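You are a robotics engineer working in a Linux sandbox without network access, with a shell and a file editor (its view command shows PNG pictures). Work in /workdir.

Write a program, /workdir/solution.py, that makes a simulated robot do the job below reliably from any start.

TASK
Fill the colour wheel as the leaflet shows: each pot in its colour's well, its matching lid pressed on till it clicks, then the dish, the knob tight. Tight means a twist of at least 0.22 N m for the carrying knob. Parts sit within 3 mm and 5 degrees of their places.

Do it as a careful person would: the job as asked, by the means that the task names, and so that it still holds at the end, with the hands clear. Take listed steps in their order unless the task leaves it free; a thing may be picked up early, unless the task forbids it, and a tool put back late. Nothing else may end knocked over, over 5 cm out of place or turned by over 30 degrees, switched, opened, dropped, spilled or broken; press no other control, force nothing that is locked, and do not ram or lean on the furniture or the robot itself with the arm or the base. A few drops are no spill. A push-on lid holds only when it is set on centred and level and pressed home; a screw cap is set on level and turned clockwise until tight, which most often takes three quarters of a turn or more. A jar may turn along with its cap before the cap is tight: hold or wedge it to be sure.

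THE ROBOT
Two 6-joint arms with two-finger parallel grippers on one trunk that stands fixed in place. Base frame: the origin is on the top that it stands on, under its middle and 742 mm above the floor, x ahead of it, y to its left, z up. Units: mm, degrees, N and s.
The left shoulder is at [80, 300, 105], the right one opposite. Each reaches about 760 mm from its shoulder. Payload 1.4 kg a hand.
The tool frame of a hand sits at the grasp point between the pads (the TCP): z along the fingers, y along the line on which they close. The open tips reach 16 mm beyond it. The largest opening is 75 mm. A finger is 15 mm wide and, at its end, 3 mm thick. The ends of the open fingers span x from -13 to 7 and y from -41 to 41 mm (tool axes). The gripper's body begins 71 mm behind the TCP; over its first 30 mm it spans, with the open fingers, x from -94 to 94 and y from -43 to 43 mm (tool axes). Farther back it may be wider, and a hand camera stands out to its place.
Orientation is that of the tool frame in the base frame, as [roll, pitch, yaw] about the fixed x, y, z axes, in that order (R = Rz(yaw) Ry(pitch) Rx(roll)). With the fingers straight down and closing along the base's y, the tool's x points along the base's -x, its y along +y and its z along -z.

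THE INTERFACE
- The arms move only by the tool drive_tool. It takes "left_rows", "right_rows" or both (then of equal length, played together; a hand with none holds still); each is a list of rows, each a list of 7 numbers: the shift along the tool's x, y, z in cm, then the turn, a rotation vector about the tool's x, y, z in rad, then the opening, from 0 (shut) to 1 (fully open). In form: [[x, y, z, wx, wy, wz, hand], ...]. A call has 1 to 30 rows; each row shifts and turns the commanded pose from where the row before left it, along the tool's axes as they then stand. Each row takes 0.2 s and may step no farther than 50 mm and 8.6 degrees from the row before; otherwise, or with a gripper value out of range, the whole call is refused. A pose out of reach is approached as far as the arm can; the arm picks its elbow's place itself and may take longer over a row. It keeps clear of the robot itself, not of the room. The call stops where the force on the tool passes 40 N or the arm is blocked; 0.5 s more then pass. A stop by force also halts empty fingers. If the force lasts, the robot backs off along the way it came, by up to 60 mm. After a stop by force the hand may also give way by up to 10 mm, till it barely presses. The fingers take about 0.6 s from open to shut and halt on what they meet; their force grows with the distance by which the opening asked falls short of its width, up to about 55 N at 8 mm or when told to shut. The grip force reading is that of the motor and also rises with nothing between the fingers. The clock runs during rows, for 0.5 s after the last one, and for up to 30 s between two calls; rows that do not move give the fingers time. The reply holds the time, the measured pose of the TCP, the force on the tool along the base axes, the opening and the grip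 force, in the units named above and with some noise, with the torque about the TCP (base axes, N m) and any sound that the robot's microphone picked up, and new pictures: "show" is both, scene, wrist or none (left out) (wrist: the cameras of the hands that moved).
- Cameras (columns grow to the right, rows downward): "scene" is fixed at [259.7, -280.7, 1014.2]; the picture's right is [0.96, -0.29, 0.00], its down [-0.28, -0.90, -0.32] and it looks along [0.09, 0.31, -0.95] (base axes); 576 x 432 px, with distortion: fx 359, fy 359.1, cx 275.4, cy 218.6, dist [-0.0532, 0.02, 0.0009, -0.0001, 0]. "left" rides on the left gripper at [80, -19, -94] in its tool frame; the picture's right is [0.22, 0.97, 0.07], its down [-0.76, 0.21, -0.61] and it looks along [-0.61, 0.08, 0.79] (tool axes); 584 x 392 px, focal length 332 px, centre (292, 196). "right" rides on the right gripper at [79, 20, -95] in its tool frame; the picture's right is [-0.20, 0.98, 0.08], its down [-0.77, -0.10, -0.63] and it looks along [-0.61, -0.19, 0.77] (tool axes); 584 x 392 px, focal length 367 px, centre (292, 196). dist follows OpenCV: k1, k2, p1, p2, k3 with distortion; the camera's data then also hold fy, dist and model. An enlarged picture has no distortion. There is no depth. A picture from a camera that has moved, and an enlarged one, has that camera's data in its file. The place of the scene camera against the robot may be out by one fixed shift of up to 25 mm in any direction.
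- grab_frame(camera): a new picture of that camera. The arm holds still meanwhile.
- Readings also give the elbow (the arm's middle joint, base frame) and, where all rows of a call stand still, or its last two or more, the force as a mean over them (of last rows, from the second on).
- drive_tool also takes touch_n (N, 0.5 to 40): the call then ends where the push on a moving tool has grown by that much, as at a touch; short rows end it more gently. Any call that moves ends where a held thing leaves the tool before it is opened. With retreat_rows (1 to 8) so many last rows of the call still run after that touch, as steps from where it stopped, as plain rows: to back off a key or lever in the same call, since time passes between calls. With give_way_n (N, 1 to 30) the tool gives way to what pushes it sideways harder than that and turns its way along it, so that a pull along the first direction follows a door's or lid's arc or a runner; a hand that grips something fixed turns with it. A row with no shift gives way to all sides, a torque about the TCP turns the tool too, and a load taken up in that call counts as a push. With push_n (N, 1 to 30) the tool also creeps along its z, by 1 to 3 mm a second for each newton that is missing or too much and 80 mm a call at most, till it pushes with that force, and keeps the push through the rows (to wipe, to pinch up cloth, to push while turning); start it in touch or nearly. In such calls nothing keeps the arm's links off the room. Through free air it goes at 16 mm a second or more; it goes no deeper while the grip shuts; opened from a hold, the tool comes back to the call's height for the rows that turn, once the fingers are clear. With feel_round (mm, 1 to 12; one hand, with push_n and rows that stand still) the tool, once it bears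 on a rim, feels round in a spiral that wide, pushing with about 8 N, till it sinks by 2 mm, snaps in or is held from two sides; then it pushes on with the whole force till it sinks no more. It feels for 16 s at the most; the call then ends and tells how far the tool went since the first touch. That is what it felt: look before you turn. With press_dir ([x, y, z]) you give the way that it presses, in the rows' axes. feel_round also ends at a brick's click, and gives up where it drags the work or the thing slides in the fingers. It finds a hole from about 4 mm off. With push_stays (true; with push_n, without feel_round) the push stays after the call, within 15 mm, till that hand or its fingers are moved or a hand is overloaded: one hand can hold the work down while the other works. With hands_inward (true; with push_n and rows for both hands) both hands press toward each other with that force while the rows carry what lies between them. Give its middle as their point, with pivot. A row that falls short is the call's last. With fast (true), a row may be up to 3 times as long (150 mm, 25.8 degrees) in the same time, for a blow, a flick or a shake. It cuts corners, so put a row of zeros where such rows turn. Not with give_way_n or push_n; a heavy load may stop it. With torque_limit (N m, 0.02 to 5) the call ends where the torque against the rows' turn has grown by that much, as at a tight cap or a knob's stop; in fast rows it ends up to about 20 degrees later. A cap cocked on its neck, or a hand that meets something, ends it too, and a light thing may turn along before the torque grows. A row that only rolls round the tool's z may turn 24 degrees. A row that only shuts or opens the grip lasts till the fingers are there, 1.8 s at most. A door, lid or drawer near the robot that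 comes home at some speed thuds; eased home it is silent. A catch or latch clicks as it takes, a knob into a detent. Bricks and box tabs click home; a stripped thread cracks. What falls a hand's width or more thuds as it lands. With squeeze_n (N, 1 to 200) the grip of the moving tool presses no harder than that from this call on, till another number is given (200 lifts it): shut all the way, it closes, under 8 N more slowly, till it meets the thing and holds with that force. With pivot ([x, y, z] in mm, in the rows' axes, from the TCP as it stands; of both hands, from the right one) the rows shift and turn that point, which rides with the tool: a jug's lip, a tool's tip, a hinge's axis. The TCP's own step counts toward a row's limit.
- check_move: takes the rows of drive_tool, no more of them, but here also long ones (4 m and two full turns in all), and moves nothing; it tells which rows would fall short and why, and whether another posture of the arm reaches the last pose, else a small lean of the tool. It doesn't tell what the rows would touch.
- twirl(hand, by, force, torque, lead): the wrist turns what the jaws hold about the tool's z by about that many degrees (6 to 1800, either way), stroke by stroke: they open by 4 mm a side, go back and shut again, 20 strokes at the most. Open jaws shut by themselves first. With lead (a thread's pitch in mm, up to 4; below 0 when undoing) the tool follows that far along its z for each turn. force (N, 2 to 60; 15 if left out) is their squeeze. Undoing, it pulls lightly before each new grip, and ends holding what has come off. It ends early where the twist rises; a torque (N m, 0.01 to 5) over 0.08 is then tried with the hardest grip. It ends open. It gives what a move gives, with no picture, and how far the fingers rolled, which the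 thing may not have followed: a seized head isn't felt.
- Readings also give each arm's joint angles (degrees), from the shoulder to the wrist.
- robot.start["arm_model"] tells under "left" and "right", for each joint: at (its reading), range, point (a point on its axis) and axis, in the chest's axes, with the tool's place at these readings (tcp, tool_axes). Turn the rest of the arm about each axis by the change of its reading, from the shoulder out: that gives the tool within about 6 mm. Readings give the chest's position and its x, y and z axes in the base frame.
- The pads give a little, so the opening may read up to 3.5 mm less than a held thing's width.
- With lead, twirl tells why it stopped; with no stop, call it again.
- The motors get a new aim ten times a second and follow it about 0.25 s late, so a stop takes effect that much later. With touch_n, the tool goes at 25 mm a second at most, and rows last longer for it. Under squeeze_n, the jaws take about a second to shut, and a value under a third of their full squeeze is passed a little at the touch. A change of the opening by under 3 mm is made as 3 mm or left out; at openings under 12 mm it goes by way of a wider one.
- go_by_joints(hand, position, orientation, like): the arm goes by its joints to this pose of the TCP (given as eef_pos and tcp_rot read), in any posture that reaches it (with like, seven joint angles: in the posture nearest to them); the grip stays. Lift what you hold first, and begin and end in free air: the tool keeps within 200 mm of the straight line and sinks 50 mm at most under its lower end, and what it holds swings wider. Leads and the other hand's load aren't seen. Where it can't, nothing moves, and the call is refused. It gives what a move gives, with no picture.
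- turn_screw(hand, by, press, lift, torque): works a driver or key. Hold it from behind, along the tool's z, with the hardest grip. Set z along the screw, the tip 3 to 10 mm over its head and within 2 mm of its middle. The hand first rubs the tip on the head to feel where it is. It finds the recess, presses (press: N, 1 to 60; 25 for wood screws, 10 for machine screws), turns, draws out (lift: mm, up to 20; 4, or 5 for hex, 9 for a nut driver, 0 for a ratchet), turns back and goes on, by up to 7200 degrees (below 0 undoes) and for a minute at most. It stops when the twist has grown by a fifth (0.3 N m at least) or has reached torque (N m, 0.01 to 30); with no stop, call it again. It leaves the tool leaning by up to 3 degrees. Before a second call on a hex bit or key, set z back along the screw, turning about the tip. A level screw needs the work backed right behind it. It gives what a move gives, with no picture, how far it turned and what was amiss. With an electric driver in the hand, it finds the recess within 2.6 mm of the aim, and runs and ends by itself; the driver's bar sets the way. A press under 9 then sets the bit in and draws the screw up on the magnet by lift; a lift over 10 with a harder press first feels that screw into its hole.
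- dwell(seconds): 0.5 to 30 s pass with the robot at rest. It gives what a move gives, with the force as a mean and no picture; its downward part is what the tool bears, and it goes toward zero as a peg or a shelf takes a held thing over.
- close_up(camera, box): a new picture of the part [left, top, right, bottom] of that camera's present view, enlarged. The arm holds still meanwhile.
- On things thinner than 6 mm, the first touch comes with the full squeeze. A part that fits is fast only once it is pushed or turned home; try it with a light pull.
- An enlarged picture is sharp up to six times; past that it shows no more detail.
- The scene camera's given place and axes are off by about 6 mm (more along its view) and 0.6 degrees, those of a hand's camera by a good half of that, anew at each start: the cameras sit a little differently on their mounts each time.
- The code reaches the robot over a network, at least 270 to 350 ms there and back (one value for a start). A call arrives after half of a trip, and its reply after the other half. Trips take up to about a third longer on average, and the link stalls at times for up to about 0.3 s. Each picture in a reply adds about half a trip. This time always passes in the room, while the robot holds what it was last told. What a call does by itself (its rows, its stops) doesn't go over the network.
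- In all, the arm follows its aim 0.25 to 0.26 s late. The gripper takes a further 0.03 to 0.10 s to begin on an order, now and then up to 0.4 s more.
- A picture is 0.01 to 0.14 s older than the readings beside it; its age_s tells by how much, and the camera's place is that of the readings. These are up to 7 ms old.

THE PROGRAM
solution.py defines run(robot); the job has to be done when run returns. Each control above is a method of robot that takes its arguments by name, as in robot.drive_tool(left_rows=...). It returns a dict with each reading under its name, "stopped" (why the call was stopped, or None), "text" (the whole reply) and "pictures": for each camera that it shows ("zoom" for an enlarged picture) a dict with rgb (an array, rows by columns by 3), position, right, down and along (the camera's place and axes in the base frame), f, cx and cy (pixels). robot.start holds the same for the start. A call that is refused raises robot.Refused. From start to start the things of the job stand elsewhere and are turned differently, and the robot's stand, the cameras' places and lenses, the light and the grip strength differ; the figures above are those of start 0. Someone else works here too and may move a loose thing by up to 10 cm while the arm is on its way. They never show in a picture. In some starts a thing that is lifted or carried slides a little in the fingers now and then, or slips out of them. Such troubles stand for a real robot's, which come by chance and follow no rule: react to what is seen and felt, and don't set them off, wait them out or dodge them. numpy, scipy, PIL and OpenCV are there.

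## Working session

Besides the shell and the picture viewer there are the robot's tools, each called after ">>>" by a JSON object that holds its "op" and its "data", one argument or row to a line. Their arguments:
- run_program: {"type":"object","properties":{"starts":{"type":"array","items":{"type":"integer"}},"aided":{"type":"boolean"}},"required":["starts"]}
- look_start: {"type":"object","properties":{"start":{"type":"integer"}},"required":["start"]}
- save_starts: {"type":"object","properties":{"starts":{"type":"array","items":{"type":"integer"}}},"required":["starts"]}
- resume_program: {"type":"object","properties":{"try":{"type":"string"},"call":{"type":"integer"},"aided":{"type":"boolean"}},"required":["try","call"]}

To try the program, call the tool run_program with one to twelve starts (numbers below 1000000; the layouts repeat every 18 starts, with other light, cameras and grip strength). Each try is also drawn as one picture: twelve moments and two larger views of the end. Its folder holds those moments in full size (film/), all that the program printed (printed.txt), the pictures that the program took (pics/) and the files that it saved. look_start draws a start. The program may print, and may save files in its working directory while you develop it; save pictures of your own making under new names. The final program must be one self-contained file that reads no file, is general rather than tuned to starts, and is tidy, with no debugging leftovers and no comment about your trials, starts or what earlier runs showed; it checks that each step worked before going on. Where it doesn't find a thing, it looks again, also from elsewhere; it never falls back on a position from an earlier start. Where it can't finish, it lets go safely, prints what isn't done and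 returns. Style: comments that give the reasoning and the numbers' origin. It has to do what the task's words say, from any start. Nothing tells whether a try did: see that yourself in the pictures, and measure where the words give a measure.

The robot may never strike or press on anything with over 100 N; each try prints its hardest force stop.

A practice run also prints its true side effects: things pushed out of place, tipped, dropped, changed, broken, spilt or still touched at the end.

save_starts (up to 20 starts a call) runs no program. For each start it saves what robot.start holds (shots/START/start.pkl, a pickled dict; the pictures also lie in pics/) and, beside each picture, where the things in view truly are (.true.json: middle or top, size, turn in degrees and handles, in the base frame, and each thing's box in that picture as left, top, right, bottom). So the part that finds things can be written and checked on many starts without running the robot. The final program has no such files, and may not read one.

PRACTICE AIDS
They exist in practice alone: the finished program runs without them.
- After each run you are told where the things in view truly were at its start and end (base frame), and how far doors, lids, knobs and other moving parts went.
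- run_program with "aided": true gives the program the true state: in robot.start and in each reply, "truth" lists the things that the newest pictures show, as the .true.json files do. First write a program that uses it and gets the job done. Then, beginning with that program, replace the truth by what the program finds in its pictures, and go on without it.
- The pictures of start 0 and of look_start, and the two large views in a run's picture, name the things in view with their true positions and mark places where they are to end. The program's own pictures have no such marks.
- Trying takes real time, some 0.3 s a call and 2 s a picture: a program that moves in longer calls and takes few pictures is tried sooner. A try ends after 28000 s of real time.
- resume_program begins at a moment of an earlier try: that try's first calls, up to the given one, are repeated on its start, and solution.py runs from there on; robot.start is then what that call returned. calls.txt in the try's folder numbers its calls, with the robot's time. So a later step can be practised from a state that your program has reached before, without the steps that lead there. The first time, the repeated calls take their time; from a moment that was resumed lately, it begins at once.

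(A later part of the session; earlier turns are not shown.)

```bash
cd /workdir && cat src/h_skills.py src/i_job.py src/dev.py
```

```text
# ---------------------------------------------------------------------------
# Taking and putting. Each approach is corrected from a close look, so that only the
# last centimetres rest on the arm's readings.
# ---------------------------------------------------------------------------

ATTEMPTS = 14


def measure_hold(scene, arm, picture):
    """Finds how the load sits in the hand. Between the pads it can slide and pitch, but little else.

    As a rule it has stayed put, and the picture only refines what is known.
    """
    view = scene.unblocked(arm.view(picture, past_fingers=False), arm.load, arm.held)
    view.pose = arm.camera
    guess = shift(-arm.hold[1, 3] * Y) @ arm.hold
    fits = [fit(arm.load.outline, [view], guess, [0.7, 0.3, 0.7, 0.3, 0.4, 0.3], 3)]
    fits += [fit(arm.load.outline, [view], nudge(guess, np.r_[0, 0, 0, pitch * Y]), [4, 0.7, 4, 2, 8, 2], reach)
             for pitch, reach in ((0, 3), (0, 10), (-12, 8), (12, 8))]
    merits = [convincing(met, seen) - 0.1 * (k > 0) for k, (_, met, seen) in enumerate(fits)]
    hold = fits[np.argmax(merits)][0]
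    note("   hold", gap(arm.hold, hold), np.argmax(merits), np.round(merits, 2).tolist())
    if max(merits) > 0.35 and view.sees(arm.load.bodies(hold)[0]).mean() > 0.6:
        arm.hold = arm.load.squared(view.behind(finger_corners(arm.width), 5), hold)
    shot("hold", view, [(arm.load, hold)])


def take(scene, thing):
    """Shuts a hand on a thing, and gives its arm."""
    poised = None
    for _ in range(5):
        arm, tool, _ = plan_carry(scene, thing)
        away = gap(arm.tool, raised(tool, HOVER))
        if arm is poised and norm(away[:3]) < 20 and norm(away[3:]) < 12:
            break
        travel(scene, arm, arm.posture(raised(tool, HOVER)))
        view = arm.look()
        scene.refresh(view)
        shot("hover", view, [(t, t.pose) for t in scene.standing_about()])
        if thing.pose is None:
            raise Trouble(f"the {thing.name} is not where it was")
        poised = arm
    else:
        raise Trouble(f"the {thing.name} could not be made out")
    note(" take", thing.name, arm.side, arm.posture(tool).round(), "pitch", angle(tool[:3, 0], Z) - 90, "lean", angle(tool[:3, 1], thing.pose[:3, 2]) - 90, "tilt", angle(thing.pose[:3, 2], Z))
    arm.opening = thing.width + 16 + abs(angle(tool[:3, 1], thing.pose[:3, 2]) - 90) / 4
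    arm.line(raised(tool, 28), rest=1)
    # 8 N is the least push that stands out from the joints' friction.
    if arm.line(raised(tool, 24), raised(tool, 1), pace=5, touch_n=8)["stopped"] and arm.tool[2, 3] > tool[2, 3] + 4:
        raise Trouble(f"the fingers met something on the way down to the {thing.name}")
    note("   down", gap(tool, arm.tool))
    arm.settle(tool[:3, 3], 1.2)
    shut_on(arm, thing)
    return arm


def shut_on(arm, thing):
    arm.fingers(0)
    note("   shut", arm.width, thing.width)
    if not -5 < arm.width - thing.width < 4:
        raise Trouble(f"the fingers missed the {thing.name}")
    arm.load, arm.hold, arm.clicks = thing, inv(arm.tool) @ thing.pose, 0
    thing.lose()


def let_go(arm, pose):
    """Opens the fingers a little and draws them off the load, which is left in this pose."""
    thing, arm.load = arm.load, None
    thing.pose = pose
    arm.fingers(thing.width + 10)
    top = raised(arm.tool, HOVER)
    arm.line(top)
    if norm(gap(arm.tool, top)[:3]) > 6:
        arm.line(top)
    arm.fingers(WIDEST)


def sight_load(scene, arm):
    """Measures the load and what it goes onto in one picture."""
    thing, picture = arm.load, arm.picture()
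    measure_hold(scene, arm, picture)
    if thing is scene.dish and norm((arm.held - thing.place)[:2, 3]) < 50:
        return  # from here the dish hides the whole wheel
    view = arm.view(picture)
    if find_wheel(scene, view) > 25:
        raise Trouble("the wheel has been moved")
    # A pot has 1.4 mm of play in its well, and the dish 0.5 on the post.
    base = thing.base
    if base is scene.dish or (base is not scene.wheel and (arm.held - thing.place)[2, 3] > 25):
        pose, merit = scene.measure_together([base], view, [4, 4, 1, 0.6, 0.6, 1], 4)
        note("   base", gap(base.place, pose), merit)
        shot("base", scene.unblocked(view, base, pose), [(base, pose)])
        if merit > 0.3:
            base.pose = pose


def sight_past_dish(scene, arm):
    """Over the wheel the dish blinds the camera, so the wheel is sighted from beside it first."""
    view = arm.look()
    steps = np.concatenate([distance * AROUND[::2] for distance in (70, 95, 120)])
    postures = arm.posture(shift(steps) @ arm.tool)
    rim = apply(scene.wheel.pose, 100 * AROUND + 40 * Z)
    shown = np.array([view.sees(rim - step).mean() for step in steps])
    costs = norm(steps) / 100 + shortfall(shown, 0.5, 0.1)
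    costs += shortfall(leeway(postures), 5, 1) + shortfall(scene.room(arm, postures), 20, 3)
    note("  aside", steps[costs.argmin()], shown[costs.argmin()], costs.min())
    arm.line(shift(steps[costs.argmin()]) @ arm.tool, rest=1, show="wrist")
    sight_load(scene, arm)
    arm.line(nudge(arm.held, misfit(arm, Dish.ENTRY + 25)) @ inv(arm.hold), rest=1, show="wrist")


def misfit(arm, height=0.0):
    """The step that would bring the load level and centred, this high over its place."""
    goal, period = arm.load.place @ shift(height * Z), arm.load.PERIOD
    turning = np.degrees(np.cross(arm.held[:3, 2], goal[:3, 2]))
    if period:
        turning[2] = (heading(goal[:3, 0]) - heading(arm.held[:3, 0]) + period / 2) % period - period / 2
    return np.r_[(goal - arm.held)[:3, 3], turning]


def sight_line(arm):
    """The direction from the camera to the load."""
    return unit((arm.held - arm.tool @ arm.camera)[:3, 3])


def poise(scene, arm, attempt):
    """Brings the load level, just over its place.

    With each attempt the aim winds farther out, mostly along the line of sight, in which the camera errs most.
    """
    thing = arm.load
    entry = thing.ENTRY * thing.scale
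    sight_load(scene, arm)
    if norm(misfit(arm)[3:]) > 2.2 or norm(misfit(arm, entry)[:3]) > 18:
        arm.line(nudge(arm.held, misfit(arm, entry + 12)) @ inv(arm.hold), pace=5, rest=1, show="wrist")
        sight_load(scene, arm)
        note("  levelled", -misfit(arm, entry + 12))
    ahead = unit(sight_line(arm) * [1, 1, 0])
    along, across, _ = 0.85 * np.sqrt(max(attempt - 1, 0)) * spoke(137.5 * attempt)
    aim = along * ahead + across * np.cross(Z, ahead) * (1 if thing is scene.dish else 0.3)
    for height in (6, 5, 4):
        arm.shift_by(misfit(arm, entry + height)[:3] + aim, show="wrist")
        sight_load(scene, arm)
        if norm((misfit(arm)[:3] + aim)[:2]) < 1.1:
            break
    note("  poised", attempt, uvz(arm, entry), aim @ ahead)


def insert(scene, arm):
    """Lowers the load lightly, and tells whether it sank into its place. If not, it is lifted again."""
    arm.press(4, 5 + int(-misfit(arm)[2] / 3), show="wrist")
    sight_load(scene, arm)
    offset, ray = -misfit(arm)[:3], sight_line(arm)
    # A picture tells distance along the line of sight only to about 3 mm, so the height
    # is also taken where that line passes the place.
    abreast = offset[2] - ray[2] * (offset[:2] @ ray[:2]) / (ray[:2] @ ray[:2])
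    note("  peck", uvz(arm), "seen", abreast, arm.force)
    if arm.clicks or ((offset[2] + abreast) / 2 < 4.3 and norm(offset[:2]) < 6):
        return True
    arm.line(shift(max(misfit(arm, arm.load.ENTRY + 13)[2], 10) * Z) @ arm.tool, pace=4, rest=1, show="wrist")
    return False


def start_thread(scene, arm):
    """The same for the knob. It sinks by a mere 2 mm, so a small turn and a light pull tell whether it is on."""
    above = arm.tool
    arm.press(3, 8, swung(above, arm.held[:3, 3], -4 * np.arange(1, 8)))
    low = arm.tool[2, 3]
    note("  set on", uvz(arm), arm.force)
    arm.press(-4, 6)
    note("  pulled", arm.tool[2, 3] - low, uvz(arm), arm.force)
    if arm.tool[2, 3] < low + 5:
        arm.press(1, 5)
        return True
    arm.line(shift(6 * Z) @ above, rest=1, show="wrist")
    return False


def carry(scene, arm, anew=False):
    """Sets the load on its place or, if this grasp won't do for that, leaves it on a free spot."""
    thing = arm.load
    _, tool, pose = plan_carry(scene, thing, arm, anew)
    note(" put", thing.name, "final" if thing.is_on(pose) else pose[:3, 3], arm.posture(tool).round())
    if not thing.is_on(pose):
        travel(scene, arm, arm.posture(shift(HOVER * Z) @ tool))
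        arm.line(shift(8 * Z) @ tool, rest=1)
        arm.press(4, 10)
        note("  set down", gap(pose, arm.held)[:3], arm.force)
        return let_go(arm, level(arm.held) if angle(pose[:3, 2], Z) < 45 else arm.held)
    travel(scene, arm, arm.posture(shift(max(HOVER, thing.ENTRY + 28) * Z) @ tool))
    if thing is scene.dish:
        sight_past_dish(scene, arm)
    for attempt in range(ATTEMPTS):
        poise(scene, arm, attempt)
        if (start_thread if thing is scene.knob else insert)(scene, arm):
            return
    raise Trouble(f"the {thing.name} did not go in")


def press_home(arm):
    """Such lids take up to 25 N; the robot stops at 40."""
    for force in (30, 35):
        if not arm.clicks:
            arm.bear_down(force)
    if not arm.clicks:
        raise Trouble(f"the {arm.load.name} did not click")


def arc(scene, arm, centre, step, count):
    """Up to count postures round the knob, step degrees apart, as far as the arm can go."""
    postures = arm.posture(swung(arm.tool, centre, step * np.arange(count + 1)))
    spare = np.min([leeway(postures) - 4, postures[:, 2] - 48, scene.room(arm, postures, WIDEST, [scene.knob]) - 3], 0)
    return postures[:np.argmax(np.r_[spare < min(spare[0], 0), True])]


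def tighten(scene, arm, idle):
    """Turns on by 2 degrees at a time while the knob resists. Tells whether it got tight.

    idle is the twist that is read while it turns freely. Once seated, it takes 0.024 N m more for
    each degree; 0.30 N m is the 0.22 asked for and as much as the reading wavers.
    """
    postures = arc(scene, arm, arm.held[:3, 3], -2, 25)
    slack = 0
    for before, after in zip(postures, postures[1:]):
        arm.send([before, after, after, after])
        note("  twist", arm.twist - idle, arm.width)
        slack = slack + 1 if arm.twist < idle + 0.08 else 0
        if arm.twist > idle + 0.30 or slack > 5:
            break
    return arm.twist > idle + 0.30


def screw(scene, arm):
    """Turns the knob down, which takes some six turns, stroke by stroke until it is tight."""
    knob = arm.load
    grasp, height, idle = inv(arm.hold), knob.REST, [0.08]
    for _ in range(50):
        start, centre = arm.tool, arm.held[:3, 3]
        stopped = arm.play(arc(scene, arm, centre, -5, 29), torque_limit=0.2)["stopped"]
        note("  stroke", gap(start, arm.tool)[5], arm.force, arm.twist, arm.width, "wheel", heading(scene.wheel.pose[:3, 0]))
        if stopped or arm.twist > np.median(idle) + 0.12:
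            if tighten(scene, arm, np.median(idle)):
                return
        else:
            idle.append(arm.twist)
        height = max(0, height + 1.25 * gap(start, arm.tool)[5] / 360)  # the pitch of an M8 thread
        knob.pose, arm.load = knob.place @ shift(height * Z), None
        arm.fingers(WIDEST)
        back = arc(scene, arm, centre, 7.5, 19)
        arm.play([*back, back[-1]], show="wrist")
        find_wheel(scene, arm.look())
        knob.pose = knob.place @ shift(height * Z)
        tool = knob.pose @ turn(Z, heading(arm.tool[:3, 1]) - heading((knob.pose @ grasp)[:3, 1])) @ grasp
        arm.line(tool, rest=1)
        arm.settle(tool[:3, 3], 2)
        shut_on(arm, knob)
        arm.hold = inv(grasp)
    raise Trouble("the knob did not get tight")


def leave(scene, arm):
    """Lets go of the load in its place, and looks whether it stays there."""
    thing = arm.load
    thing.home = True
    let_go(arm, thing.place)
    view = arm.look()
    try:
        find_wheel(scene, view)
        if sits(scene, thing, view):
            return
    except Trouble:
        pass  # other views follow
    if inspect(scene, [thing]):
        thing.lose()
        raise Trouble(f"the {thing.name} does not sit in its place")


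# ---------------------------------------------------------------------------
# The job.
# ---------------------------------------------------------------------------


def holder(scene):
    return next((arm for arm in scene.arms if arm.load), None)


def back_off(scene):
    """After a trouble: raises a hand that is down among the things, and opens it if it is empty."""
    for arm in scene.arms:
        # A knob on its thread or a lid that has clicked would lift what it sits on.
        if arm.load and (arm.clicks or (arm.load is scene.knob and scene.knob.is_on(arm.held))):
            continue
        if scene.room(arm, arm.q[None])[0] < 20:
            if not arm.load:
                arm.fingers(max(arm.width + 8, 50))
            arm.shift_by(30 * Z, pace=6)
        if not arm.load and arm.opening < WIDEST:
            arm.fingers(WIDEST)


def advance(scene, thing, anew):
    """Takes a thing on from wherever it is: home, or to a spot from which it can be taken better."""
    arm = holder(scene)
    if not arm:
        if thing.pose is None:
            search(scene, thing)
        if thing.is_on(thing.pose) and not thing.REST:
            thing.home = True
            return
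        arm, anew = take(scene, thing), False
        if not thing.is_on(arm.held):
            arm.line(raised(arm.tool, HOVER))
            measure_hold(scene, arm, arm.picture())
    if not (arm.clicks or thing.is_on(arm.held)):
        carry(scene, arm, anew)
    if arm.load in scene.lids:
        press_home(arm)
    if arm.load is scene.knob:
        screw(scene, arm)
    if arm.load:
        leave(scene, arm)


def bring_home(scene, thing):
    failures = 0  # with the present grasp
    for _ in range(10):
        try:
            advance(scene, thing, anew=failures > 1)
        except Trouble as trouble:
            print(f"Trying again, as {trouble}.")
            note("TROUBLE", trouble)
            back_off(scene)
        failures = failures + 1 if holder(scene) else 0
        if thing.home:
            return
    raise Trouble(f"the {thing.name} could not be put in its place")


def assemble(scene):
    """The leaflet's steps. Each kind of part is looked over once more before the next covers it."""
    for things in (scene.pots, scene.lids, [scene.dish], [scene.knob]):
        for _ in range(3):
            for thing in things:
                bring_home(scene, thing)
            things = inspect(scene, things)
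            for thing in things:
                thing.lose()
            if not things:
                break
        else:
            raise Trouble(f"the {things[0].name} does not stay in its place")


def clear_away(scene):
    """Puts down what is still held, and parks the arms."""
    for _ in range(3):
        try:
            arm = holder(scene)
            if arm and arm.load.is_on(arm.held):
                let_go(arm, arm.held)
            elif arm:
                carry(scene, arm, anew=True)
            return travel(scene, max(scene.arms, key=lambda arm: norm(arm.q - PARKED)), PARKED)
        except Trouble:
            back_off(scene)


def run(robot):
    scene = Scene([Arm(robot, side) for side in ("left", "right")])
    try:
        survey(scene)
        assemble(scene)
        print("The colour wheel is filled and its knob is tight.")
    except (Trouble, robot.Refused) as trouble:
        print(f"Stopped, as {trouble}. Not done: {', '.join(part.name for part in scene.parts if not part.home)}.")
    clear_away(scene)

import pickle, traceback, builtins, time, re, os
class Log:
    def __init__(s,robot): s.r=robot;s.start=robot.start;s.Refused=robot.Refused;s.log=[];s.n=0;s.t=0;s.add('start',{},robot.start)
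    def add(s,n,k,r):
        r=dict(r);r['pictures']={c:{**p,'rgb':cv2.imencode('.png',p['rgb'])[1]} for c,p in r.get('pictures',{}).items()};r['call']=s.n
        s.t=r.get('time_s',s.t)
        s.log.append((n,k,r))
    def __getattr__(s,n):
        if n.startswith('__'): raise AttributeError(n)
        def f(**k):
            if _S: snapshot('call',_S[-1],0)
            s.n+=1;r=getattr(s.r,n)(**k);s.add(n,k,r);return r
        return f
    def note(s,k,v): s.log.append(('note',k,v))
    def save(s): pickle.dump(s.log,open('log.pkl','wb'))
np.set_printoptions(precision=1,suppress=True,linewidth=200)
_job=run
def note(*a):
    with open('notes.txt','a') as f: print(f'[{LOG.n} {LOG.t:.0f}s]',*[round(float(x),2) if isinstance(x,(float,np.floating)) else re.sub(r'\s+',' ',str(x)) if isinstance(x,np.ndarray) else x for x in a],file=f)
def keep(k,v): LOG.note(k,v)
def tell(r):
    extra=[l for l in r['text'].split('\n') if l.strip() and not re.match(r'(time_s|left_|right_|chest|truth|\w+ joints allow)',l)]
    if extra: note('    >',re.sub(r'the force on the tool changed by as much as was asked; the commanded pose now lies on the row.s line, as far along as the tool got','TOUCH',' | '.join(extra))[:330])
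_S=[]
_init=Scene.__init__
def _i(s,arms): _init(s,arms);_S.append(s)
Scene.__init__=_i
def state(S):
    return dict(scene={k:v for k,v in S.__dict__.items() if k in('mat','mat_half','wall','stand')},
      arms=[{**{k:v for k,v in a.__dict__.items() if k not in('robot','load','pictures')},'load':a.load.name if a.load else None} for a in S.arms],
      things=[{k:v for k,v in t.__dict__.items() if k!='base'} for t in [S.wheel]+S.parts])
def snapshot(name,S,views): keep('state',(name,LOG.n,copy.deepcopy(state(S))))
def shot(name,view,items):
    keep('shot',(name,LOG.n,view.pose,np.packbits(view.clear>.5),[(t.name,T) for t,T in items],copy.deepcopy(state(_S[-1]))))
def resumed(robot):
    st,first=pickle.loads(RESUME);now=robot.start;robot.start={**first,**now,'pictures':first['pictures']};robot.log[0][2]['arm_model']=first['arm_model']
    robot.log[0][2]['pictures']={c:{**p,'rgb':cv2.imencode('.png',p['rgb'])[1]} for c,p in first['pictures'].items()}
    S=Scene([Arm(robot,h) for h in('left','right')]);S.__dict__.update(st['scene']);by={t.name:t for t in [S.wheel]+S.parts}
    for t,d in zip([S.wheel]+S.parts,st['things']): t.__dict__.update({k:v for k,v in d.items() if k!='seat' and not(k=='tint' and t is S.knob)})
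    for a,d in zip(S.arms,st['arms']): q=a.q;a.__dict__.update(d);a.load=by.get(d['load']);a.pictures={};note('resumed',a.q-q);a.q=q
    return S
def run(robot):
    global LOG
    LOG=Log(robot)
    try: _job(LOG)
    except Exception: note(traceback.format_exc());print('CRASH',traceback.format_exc()[-200:])
    finally: note('cpu',time.process_time());snapshot('end',_S[-1],0);LOG.save()
def zoom(arm,thing,pose):
    c=View(LOG.start['pictures'][arm.side],arm.tool@arm.camera,1).pixels(thing.middle(pose)).round().astype(int).tolist()
    if not isinstance(thing,Dish): arm.robot.close_up(camera=arm.side,box=[c[0]-110,max(c[1]-110,0),c[0]+110,c[1]+85]);keep('zoom',(LOG.n,arm.side,thing.name,pose))
def uvz(a,h=0):
    ahead=unit(sight_line(a)*[1,1,0]);B=np.array([ahead,np.cross(Z,ahead),Z]);m=-misfit(a,h);return np.r_[B@m[:3],(B@m[3:])[:2]]
```

```bash
cd /workdir && cat src/c_things.py src/e_scene.py
```

```text
# ---------------------------------------------------------------------------
# The things. Their sizes were measured in close-up pictures; a kit is larger or smaller
# as a whole by a few percent. Each pose lies in the middle of the thing's underside.
# ---------------------------------------------------------------------------

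# In the leaflet's order, which runs clockwise round the wheel.
COLOURS = ("red", "orange", "yellow", "green", "teal", "blue", "purple", "pink")
TINTS = hue_tint([352, 22, 47, 115, 172, 228, 275, 328])
BROWN = hue_tint(16)


def plan_grid(xs, ys, height):
    return np.stack(np.meshgrid(xs, ys, [height], indexing="ij"), -1)[:, :, 0].astype(float)


class Thing:
    SOLIDS = []  # (radius, foot, top) of the cylinders that it is made of; the first is gripped
    GRIP = 0.0  # how far above its underside the fingertips end
    ENTRY = 0.0  # how far above its place it first meets what it goes onto
    REST = 0.0  # how far above its place it rests until it is pressed or turned home
    PERIOD = 0  # the turn after which it looks the same; 0 if it is round

    def __init__(self, name, tint=WHITE, base=None, seat=(0, 0, 0)):
        self.name, self.tint = name, tint
        self.base, self.seat = base, np.array(seat, float)  # what it goes onto, and where on that
        self.scale = 1.0
        self.pose = None  # None while it is lost or held
        self.last_seen = np.zeros(3)
        self.home = False

    def outline(self, eye):
        outline = np.concatenate(self.sketch(eye / self.scale))
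        outline["at"] *= self.scale
        return outline

    @property
    def solids(self):
        return np.array(self.SOLIDS) * self.scale

    @property
    def width(self):
        return 2 * self.solids[0, 0]

    @property
    def radius(self):
        return self.solids[:, 0].max()

    @property
    def height(self):
        return self.solids[:, 2].max()

    @property
    def place(self):
        """The pose that it is to end in."""
        return self.base.pose @ shift(self.seat * self.scale)

    def lose(self):
        if self.pose is not None:
            self.last_seen = self.pose[:3, 3]
        self.pose, self.home = None, False

    def is_on(self, pose):
        """Whether in this pose it is on its place, if not yet pressed or turned home."""
        offset = (pose - self.place)[:3, 3]
        return norm(offset[:2]) < 5 and offset[2] < self.REST + 3 and angle(pose[:3, 2], Z) < 7

    def squared(self, view, pose):
        """This pose, turned about its axis to match the view."""
        return pose

    def middle(self, pose=None):
        return apply(self.pose if pose is None else pose, self.height / 2 * Z)

    def bodies(self, pose=None):
        rims = [np.r_[radius * AROUND + low * Z, radius * AROUND + high * Z] for radius, low, high in self.solids]
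        return [apply(self.pose if pose is None else pose, rim) for rim in rims]

    def skin(self, eye):
        """Points on its coloured side that face the camera."""
        radius, low, high = self.solids[0]
        facing = spoke(heading(eye) + np.arange(-50, 51, 10))
        return np.concatenate([radius * facing + height * Z for height in np.linspace(low, high, 7)[2:5]])

    def likeness(self, view):
        """How much each pixel looks like it. Neighbouring colours lie 24 degrees of hue apart."""
        hues = view.hues()
        return norm(hues) * np.clip((20 - angle(hues, self.tint)) / 10, 0, 1)


class Pot(Thing):
    SOLIDS = [(19.9, 0, 31), (17.7, 31, 37)]
    GRIP, ENTRY = 16.0, 11.0

    def sketch(self, eye):
        parts = [cylinder_end(eye, 20, 1.4, -1, self.tint), flanks(eye, 20, 1.5, 28, self.tint),
                 ring(19.8, 29, -Z, self.tint, AROUND @ eye > 25), cylinder_end(eye, 17.3, 37, 1, WHITE, EITHER_WAY)]
        if eye[2] > 45:
            # The paint lies 6 below the mouth, whose near rim hides a part of it.
            paint = 16.3 * AROUND + 30.7 * Z
            at_mouth = paint + (eye - paint) * 6.3 / (eye[2] - 30.7)
            parts += [ring(16.3, 30.7, -AROUND, self.tint, norm(at_mouth[:, :2]) < 15.5),
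                      ring(16, 36.9, -AROUND, self.tint - WHITE / 2, AROUND @ eye > 16)]
        return parts


class Lid(Thing):
    SOLIDS = [(21.3, 0, 12.6)]
    GRIP, ENTRY, REST = 2.5, 6.8, 2.0

    def sketch(self, eye):
        return [cylinder_end(eye, 21.5, -0.1, -1, self.tint), flanks(eye, 21.3, 0, 11.8, self.tint),
                cylinder_end(eye, 20.8, 12.3, 1, self.tint)]

    def skin(self, eye):
        return np.concatenate([radius * AROUND[::3] + self.height * Z for radius in (6, 13)])


class Dish(Thing):
    SOLIDS = [(15.3, 0, 23.4), (75, 0, 15.8)]
    GRIP, ENTRY, PERIOD = 13.0, 32.6, 45  # it is held by its hub, above its eight ribs

    def sketch(self, eye):
        parts = [cylinder_end(eye, 74, 4, -1, WHITE)]
        if eye[2] > 30:
            parts += [ring(75, 15.8, -AROUND, WHITE), ring(71.5, 15.8, AROUND, WHITE), ring(4.35, 23.4, AROUND, WHITE)[::2]]
        return parts

    def squared(self, view, pose):
        """The leaflet shows the ribs pointing at the wells. Their tops are thin bright lines."""
        headings = np.arange(0, 360, 0.5)
        pixels = view.pixels(apply(pose, self.scale * (np.arange(30, 60, 3)[:, None, None] * spoke(headings) + 12.5 * Z)))
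        ridges = -gaussian_filter1d(sample(view.rgb, pixels) @ WHITE, 2.5, order=2, mode="wrap")
        ridges *= minimum_filter1d(sample(view.clear, pixels), 15, mode="wrap")
        return pose @ turn(Z, headings[ridges.sum(0).reshape(8, -1).sum(0).argmax()])

    def likeness(self, view):
        """White is pale and, in any light, much brighter than the mat."""
        light = view.rgb.min(-1)
        return view.clear * np.clip((light - 100) / 50, 0, 1) * (norm(chroma(view.rgb)) < 0.15 * light)


class Knob(Thing):
    SOLIDS = [(17.8, 6, 27.4), (12, 0, 6)]
    GRIP, ENTRY, REST = 9.0, 9.2, 6.9

    def sketch(self, eye):
        parts = [cylinder_end(eye, 17.3, 6.2, -1, self.tint), flanks(eye, 17.5, 6, 26, self.tint),
                 cylinder_end(eye, 16.6, 27.6, 1, self.tint)]
        if eye[2] > 40:
            # Its top is lighter or darker than its side, as the light falls.
            parts.append(ring(16.1, 27.6, -AROUND, WHITE, AROUND @ eye > 25, EITHER_WAY))
        return parts

    def likeness(self, view):
        """Brown is a dark, dull orange."""
        rgb = cv2.GaussianBlur(view.rgb, (0, 0), 1.2)
        strength = norm(chroma(rgb)) / (rgb.max(-1) + 15)
        dull = np.clip((strength - 0.12) / 0.08, 0, 1) * np.clip((160 - rgb.max(-1)) / 40, 0, 1)
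        return view.clear * dull * np.clip((22 - angle(chroma(rgb), BROWN)) / 10, 0, 1)


class Wheel(Thing):
    FACE, WELL_FLOOR, COLLAR, STUD = 26.7, 15.7, 67.7, 100.3
    WELLS = 81.5 * spoke(-45 * np.arange(8))
    SOLIDS = [(111, 0, FACE), (17, FACE, COLLAR), (5, COLLAR, STUD)]

    def sketch(self, eye):
        parts = []
        for k, tint in enumerate(TINTS):
            well = ring(21.3, self.FACE, AROUND, tint)[::2]
            well["at"] += self.WELLS[k]
            border, rim = spoke(22.5 - 45 * k), spoke(np.arange(-18, 19, 3) - 45 * k)
            line = np.arange(32, 105, 5)[:, None] * border + self.FACE * Z
            parts += [well, edges(line, border, np.cross(Z, border), unit(tint + TINTS[k - 1]), 2.0),
                      edges(108.4 * rim + self.FACE * Z, np.cross(Z, rim), -rim, tint)]
        return parts

    def spot(self, view, around, extent, turns):
        """Matches the sectors' hues in a plan of the picture; gives the best pose near around."""
        wide, near = np.arange(-extent - 108, extent + 109, 4), np.arange(-108, 109, 4)
        hues = sample(view.hues(), view.pixels(apply(around, plan_grid(wide, wide, self.FACE))))
        face = plan_grid(near, near, 0)
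        matches = []
        for yaw in turns:
            sector = np.round((yaw - heading(face)) / 45).astype(int) % 8
            in_well = norm(face - apply(turn(Z, yaw), self.WELLS)[sector]) < 21
            painted = (norm(face) > 25) & (norm(face) < 107) & ~in_well
            pattern = painted[..., None] * (TINTS[sector] - TINTS.mean(0))
            likeness = cv2.matchTemplate(hues, pattern.astype(np.float32), cv2.TM_CCORR)
            i, j = np.unravel_index(likeness.argmax(), likeness.shape)
            matches.append((likeness.max(), 4 * i - extent, 4 * j - extent, yaw))
        _, x, y, yaw = max(matches)
        return around @ shift([x, y, 0]) @ turn(Z, yaw)


# ---------------------------------------------------------------------------
# The scene. Its origin is where the wheel first stands, on top of the mat.
# ---------------------------------------------------------------------------

TABLE = -11.3  # the mat's thickness
SURE = 0.45  # a true outline meets edges along 0.6 to 0.9 of its length, a false one along up to 0.4


def box_distance(beyond):
    """Signed distance to a box, from how far a point lies beyond each pair of its sides."""
    return norm(np.maximum(beyond, 0)) + np.minimum(beyond.max(-1), 0)


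def cylinder_distance(points, radius, low, high):
    heights = points[..., 2]
    return box_distance(np.stack([np.hypot(points[..., 0], points[..., 1]) - radius, np.maximum(low - heights, heights - high)], -1))


def convincing(met, seen):
    """The share of an outline that met edges, marked down where little of it was in sight."""
    return met / (seen + 12)


class Scene:
    def __init__(self, arms):
        self.arms = arms
        self.wheel = wheel = Wheel("wheel")
        wheel.pose = np.eye(4)
        self.pots = [Pot(f"{colour} pot", tint, wheel, well + Wheel.WELL_FLOOR * Z)
                     for colour, tint, well in zip(COLOURS, TINTS, Wheel.WELLS)]
        self.lids = [Lid(f"{colour} lid", pot.tint, pot, 30.2 * Z) for colour, pot in zip(COLOURS, self.pots)]
        self.dish = Dish("dish", WHITE, wheel, Wheel.COLLAR * Z)
        self.knob = Knob("knob", BROWN - 0.45 * WHITE, self.dish, 23.4 * Z)
        self.parts = [*self.pots, *self.lids, self.dish, self.knob]
        self.sightings = []
        self.chance = np.random.default_rng(0)
        self.mat = np.eye(4)
        self.mat_half = np.array([180.0, 370])
        self.wall = 380.0
        # The robot's base frame. Until the wheel is seen, the origin is the middle of the arms' reach.
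        self.stand = shift(-450 * X)
        for arm in arms:
            arm.foot = self.stand @ arm.mount

    def standing_about(self, but=()):
        return [thing for thing in (self.wheel, *self.parts) if thing.pose is not None and thing not in but]

    def unblocked(self, view, thing, pose):
        """The view with whatever stands between the camera and this thing masked out."""
        if thing is self.wheel:
            return view.behind(thing.bodies(pose)[1:] + [body for other in self.standing_about([thing]) for body in other.bodies()])
        distance = norm(thing.middle(pose) - view.eye)
        bodies = [body for other in self.standing_about([thing]) for body in other.bodies()
                  if norm(body.mean(0) - view.eye) < distance]
        disc, *post = self.wheel.bodies()
        if norm((pose - self.wheel.pose)[:2, 3]) < self.wheel.radius:
            bodies = [body for body in bodies if not np.array_equal(body, disc)]
        return view.behind(bodies, 2)

    def other(self, arm):
        return self.arms[arm is self.arms[0]]

    def measure(self, thing, view, pose, spread, reach):
        """A thing's pose as this view has it, fitted from a guess, and how convincing it is."""
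        view = self.unblocked(view, thing, pose)
        pose, met, seen = fit(thing.outline, [view], pose, spread, reach)
        return pose, convincing(met, seen) - self.off_colour(thing, view, pose)

    def off_colour(self, thing, view, pose):
        """A mark-down for a pot or lid whose colour comes nearer to that of another."""
        colours = view.colours(apply(pose, thing.skin(apply(inv(pose), view.eye))))
        if thing in (self.dish, self.knob) or not len(colours):
            return 0
        apart = angle(chroma(np.median(colours, 0)), np.array([thing.tint] + [pot.tint for pot in self.pots]))
        return max(apart[0] - apart.min(), apart[0] - 20) / 50

    def in_sight(self, thing, view, pose):
        """What shows of the outline of the wheel or of a thing on it."""
        outline = thing.outline(apply(inv(pose), view.eye))
        points = apply(pose, outline["at"])
        proud = apply(inv(self.wheel.pose), points)[:, 2] > Wheel.FACE * thing.scale - 0.5
        return outline[proud & self.unblocked(view, thing, pose).sees(points)]

    def measure_together(self, things, view, spread, reach):
        """The pose of the first of these things, by all of them as one body, and how convincing it is."""
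        pose = things[0].pose
        outline = np.concatenate([carried(inv(pose) @ thing.pose, self.in_sight(thing, view, thing.pose)) for thing in things])
        pose, met, seen = fit(lambda eye: outline, [view], pose, spread, reach)
        return pose, convincing(met, seen)

    def move_wheel(self, pose):
        """What is on the wheel goes with it."""
        change = pose @ inv(self.wheel.pose)
        for thing in [self.wheel] + [part for part in self.parts if part.home]:
            thing.pose = change @ thing.pose

    # --- Calibration ---

    def sight_wheel(self, view, extent, turns=(0,)):
        """The wheel's pose as this view has it, sought within extent of the known one, or None."""
        pose = self.wheel.spot(view, self.wheel.pose, extent, turns)
        pose, met, seen = fit(self.wheel.outline, [self.unblocked(view, self.wheel, pose)], pose, [20] * 3 + [5] * 3, 10)
        return pose if met > 100 and convincing(met, seen) > 0.6 else None

    def add_sighting(self, view, pose):
        outline = self.wheel.outline(view.eye)[::2]
        at, pixels, normal, found = self.unblocked(view, self.wheel, pose).find(outline, pose, 0.8)
        good = found & (norm(pixels - view.pixels(apply(pose, at))) < 1)
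        self.sightings.append((view, at[good] / self.wheel.scale, pixels[good], normal[good]))

    def calibrate(self):
        """Fits the joints' offsets, the feet, the cameras' seats and the kit's size to the sightings."""
        arm_doubt = np.r_[0.1, [2.5] * 5, [6] * 3, [1.5] * 3, [0.4] * 3, [0.35] * 3]
        doubt = np.r_[0.03, [40] * 3, 1, 1, 8, arm_doubt, arm_doubt]

        def misses(guess):
            values = guess * doubt
            for thing in (self.wheel, *self.parts):
                thing.scale = 1 + values[0]
            for arm, (offsets, foot, camera) in zip(self.arms, values[7:].reshape(2, 3, 6)):
                arm.offsets, arm.camera = offsets, nudge(np.eye(4), camera) @ arm.bracket
                arm.foot = nudge(nudge(self.stand, values[1:7]) @ arm.mount, foot)
                views = [sighting[0] for sighting in self.sightings if sighting[0].arm is arm]
                for view, tool in zip(views, arm.pose(np.array([view.q for view in views] + [arm.q]))):
                    view.pose = tool @ arm.camera
            # A picture's edges share the joints' play, so each counts as if it were 8 px out.
            return np.concatenate([guess] + [((view.pixels(at * self.wheel.scale) - pixels) * normal).sum(1) / 8
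                                             for view, at, pixels, normal in self.sightings])

        left = misses(least_squares(misses, 0 * doubt, ftol=1e-4).x)
        return 8 * left[len(doubt):].std()

    def learn_colours(self, views):
        """Takes each camera's colour cast from the wheel's white middle, and the hues from its sectors."""
        def colour(views, points):
            points = (points + Wheel.FACE * Z) * self.wheel.scale
            views = [self.unblocked(view, self.wheel, self.wheel.pose) for view in views]
            return np.median(np.concatenate([view.colours(points) for view in views]), 0)

        for arm in self.arms:
            own = [view for view in views if view.arm is arm]
            white = colour(own, 21 * AROUND)
            arm.balance = white.mean() / white
            for view in own:
                view.rgb *= arm.balance
        for pot, lid, well in zip(self.pots, self.lids, Wheel.WELLS):
            pot.tint = lid.tint = unit(chroma(colour(views, 0.6 * well + 6 * AROUND)))

    # --- The mat and the wall ---

    def measure_room(self, views):
        """Finds the mat's sides, where dark turns to light, and the foot of the wall on the left."""
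        views = [view.behind(self.wheel.bodies()) for view in views]

        def steps(yaw, ranges, half_length, height):
            """The median step in log brightness across each line that lies square to this heading."""
            points = apply(turn(Z, yaw), plan_grid(ranges, np.arange(-half_length, half_length, 6), height))
            rises = []
            for view in views:
                pixels = view.pixels(points)
                good = (sample(view.clear, pixels) > 0.9) & (angle(view.eye - points, Z) < 62)
                rise = gaussian_filter1d(np.log(sample(view.rgb, pixels)[..., 0] + 10), 3, axis=0, order=1, mode="nearest")
                rises.append(np.ma.array(rise, mask=~minimum_filter1d(good, 11, axis=0)))
            rises = np.ma.concatenate(rises, 1)
            return np.ma.median(rises, 1).filled(0) * (rises.count(1) > 12)

        for k, (ranges, half_length) in enumerate([(np.arange(150.0, 215), 330), (np.arange(330.0, 440), 160)]):
            strength = sum(np.sqrt(steps(90 * k + yaw, ranges, half_length, 0).clip(0)) for yaw in (0, 180))
            note("mat", ranges[strength.argmax()], strength.max())
            if strength.max() < 0.1:
                return False
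            self.mat_half[k] = ranges[strength.argmax()]
        # A wall that doesn't show is taken to begin right behind the mat.
        ranges = self.mat_half[1] + np.arange(24, 120)
        strength = abs(steps(90, ranges, 200, TABLE))
        peaks = (strength == maximum_filter1d(strength, 7)) & (strength > 0.35 * strength.max())
        self.wall = ranges[peaks.argmax()]
        note("wall", self.wall, ranges[peaks], (100 * strength[peaks]).round(1))
        return True

    def off_mat(self, points):
        return box_distance(abs(apply(inv(self.mat), points)[..., :2]) - self.mat_half)

    def clearance(self, centres, radii, but=(), more=()):
        """The least gap between these balls and the room, the things and more cylinders."""
        on_mat = apply(inv(self.mat), centres)
        x, y, z = np.moveaxis(on_mat, -1, 0)
        # Fingertips have to come within 3 mm of the floor, so it is counted 6 farther off.
        floor = 6 + np.minimum(z - TABLE, box_distance(abs(on_mat + 50 * Z) - [*self.mat_half, 50]))
        # The leaflet stands behind the mat and leans back by over 25 degrees.
        leaflet = 0.9 * (self.mat_half[0] + 15 - x) + 0.42 * z
        gaps = np.min([floor, leaflet, self.wall - y], 0)
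        cylinders = [(thing.pose, *solid) for thing in self.standing_about(but) for solid in thing.solids]
        cylinders += [(self.stand, 60, 0, 1000), *more] + [part for arm in self.arms for part in arm.stump()]
        for pose, radius, low, high in cylinders:
            near = norm(centres - pose[:3, 3]) < radii + np.hypot(radius, max(high, -low)) + 50
            gaps[near] = np.minimum(gaps[near], cylinder_distance(apply(inv(pose), centres[near]), radius, low, high))
        return (gaps - radii).min(-1)

    def room(self, arm, q, width=None, but=()):
        """The clearance of an arm in these postures while the other is at its station.

        With a width it is that of the bare hand so far open, else of the hand as it is.
        """
        other = self.other(arm)
        return self.clearance(*arm.balls(q, width or max(arm.width, arm.opening), width is None), but, other.limbs(other.station))

    # --- Finding loose things ---

    def rests(self, thing, spot):
        """The ways that a thing can rest about this spot, as (pose, spread, handicap)."""
        beyond = self.off_mat(spot)
        outward = unit(np.array([self.off_mat(spot + way) - beyond for way in np.eye(3)]))
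        floors = [0.0] * int(beyond < 15) + [TABLE] * int(beyond > thing.radius - 15)
        if norm(spot[:2] - self.wheel.pose[:2, 3]) < self.wheel.radius:
            floors = [Wheel.FACE * thing.scale]

        def posed(height, axis):
            return standing(np.r_[spot[:2], height], axis) @ shift(-thing.height / 2 * Z)

        ways = [(posed(floor + thing.height / 2, Z), [15, 15, 1.5, 0.5, 0.5, 1], 0) for floor in floors]
        if -12 < beyond < thing.radius + 20:
            # Over the mat's edge it leans by 17 to 29 degrees, with its rim on the table.
            ways.append((posed(TABLE + 0.37 * thing.radius + 0.46 * thing.height, Z + 0.4 * outward), [15, 15, 2, 5, 5, 1], 0.02))
        if isinstance(thing, (Pot, Knob)):
            ways += [(posed(floor + thing.radius, axis), [15, 15, 2, 4, 4, 30], 0.06) for floor in floors for axis in AROUND[::6]]
        return ways

    def reading(self, thing, views, spot):
        """The merit and pose of the way to rest at this spot that the nearest views agree on best."""
        about = shift(spot * [1, 1, 0])
        views = [self.unblocked(view, thing, about) for view in views if view.sees(spot + thing.radius * AROUND).mean() > 0.5]
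        views = sorted(views, key=lambda view: norm(view.eye - spot) / (0.01 + view.sees(spot + thing.radius * AROUND).mean()))[:4]
        fits = [(0, 0, about)]
        for view in views[:2]:
            for pose, spread, handicap in self.rests(thing, spot):
                pose, met, seen = fit(thing.outline, [view], pose, spread, 12)
                merit = convincing(met, seen) - handicap - self.off_colour(thing, view, pose)
                if merit > SURE - 0.15:
                    others = [fit(thing.outline, [other], pose, [4, 4, 1.5, 1, 1, 2], 6)[1:] for other in views if other is not view]
                    fits.append((merit + sum(convincing(*counts) - handicap for counts in others), merit, pose))
        return max(merit for _, merit, _ in fits), max(fits, key=lambda result: result[0])[2]

    def spots(self, thing, views):
        """The likeliest places of a thing, from a plan of where the pictures show its colour."""
        far, side = self.mat_half + 30
        grid = apply(self.mat, plan_grid(np.arange(-far - 200, far, 4), np.arange(-side - 60, side + 60, 4), 14))
        total, count = 0, 0.3
        for view in views:
            view = view.behind(self.wheel.bodies())
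            pixels = view.pixels(grid)
            steep = np.clip((65 - angle(view.eye - grid, Z)) / 25, 0, 1)
            total = total + steep * sample(thing.likeness(view).astype(np.float32), pixels)
            count = count + steep * sample(view.clear, pixels)
        plan = total / count
        blobs = cv2.GaussianBlur(plan, (0, 0), thing.radius / 8) - cv2.GaussianBlur(plan, (0, 0), thing.radius / 3)
        peaks = (blobs == cv2.dilate(blobs, np.ones((11, 11)))) & (blobs > 0.08)
        return grid[peaks][np.argsort(-blobs[peaks])[:5]]

    def identify(self, things, views):
        """Gives those of these things that show in the views their poses, one thing to a site."""
        found = [(*self.reading(thing, views, spot), k) for k, thing in enumerate(things) for spot in self.spots(thing, views)]
        found = [reading for reading in found if reading[0] > SURE]
        sites = [(thing.middle(), thing.radius) for thing in self.standing_about([self.wheel])]
        known, poses = len(sites), {}
        gains = np.zeros((len(things), known + len(found)))
        for merit, pose, k in sorted(found, key=lambda reading: -reading[0]):
            sites.append((things[k].middle(pose), things[k].radius))
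            site = next(n for n, (middle, radius) in enumerate(sites) if norm(middle - sites[-1][0]) < 0.6 * (radius + things[k].radius))
            if site < len(sites) - 1:
                sites.pop()
            if site >= known and not gains[k, site]:
                gains[k, site], poses[k, site] = merit - SURE, pose
        for k, site in zip(*linear_sum_assignment(gains, maximize=True)):
            things[k].pose = poses.get((k, site))
            things[k].merit = gains[k, site] + SURE

    def refresh(self, view):
        """Measures the loose things close to the camera anew; those that have gone are lost."""
        for thing in self.standing_about([self.wheel]):
            if thing.home or norm(thing.middle() - view.eye) > 250:
                continue
            if self.unblocked(view, thing, thing.pose).sees(thing.bodies()[0]).mean() > 0.75:
                pose, merit = self.measure(thing, view, thing.pose, [10, 10, 2, 3, 3, 10], 10)
                merit, pose = max((merit + 0.05, pose), self.reading(thing, [view], thing.middle()), key=lambda result: result[0])
                note("   see", thing.name, merit, gap(thing.pose, pose)[:3], "at", pose[:3, 3], "tilt", angle(pose[:3, 2], Z))
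                if merit > SURE:
                    thing.pose = pose
                else:
                    thing.lose()
        self.identify([thing for thing in self.parts if thing.pose is None], [view])
```

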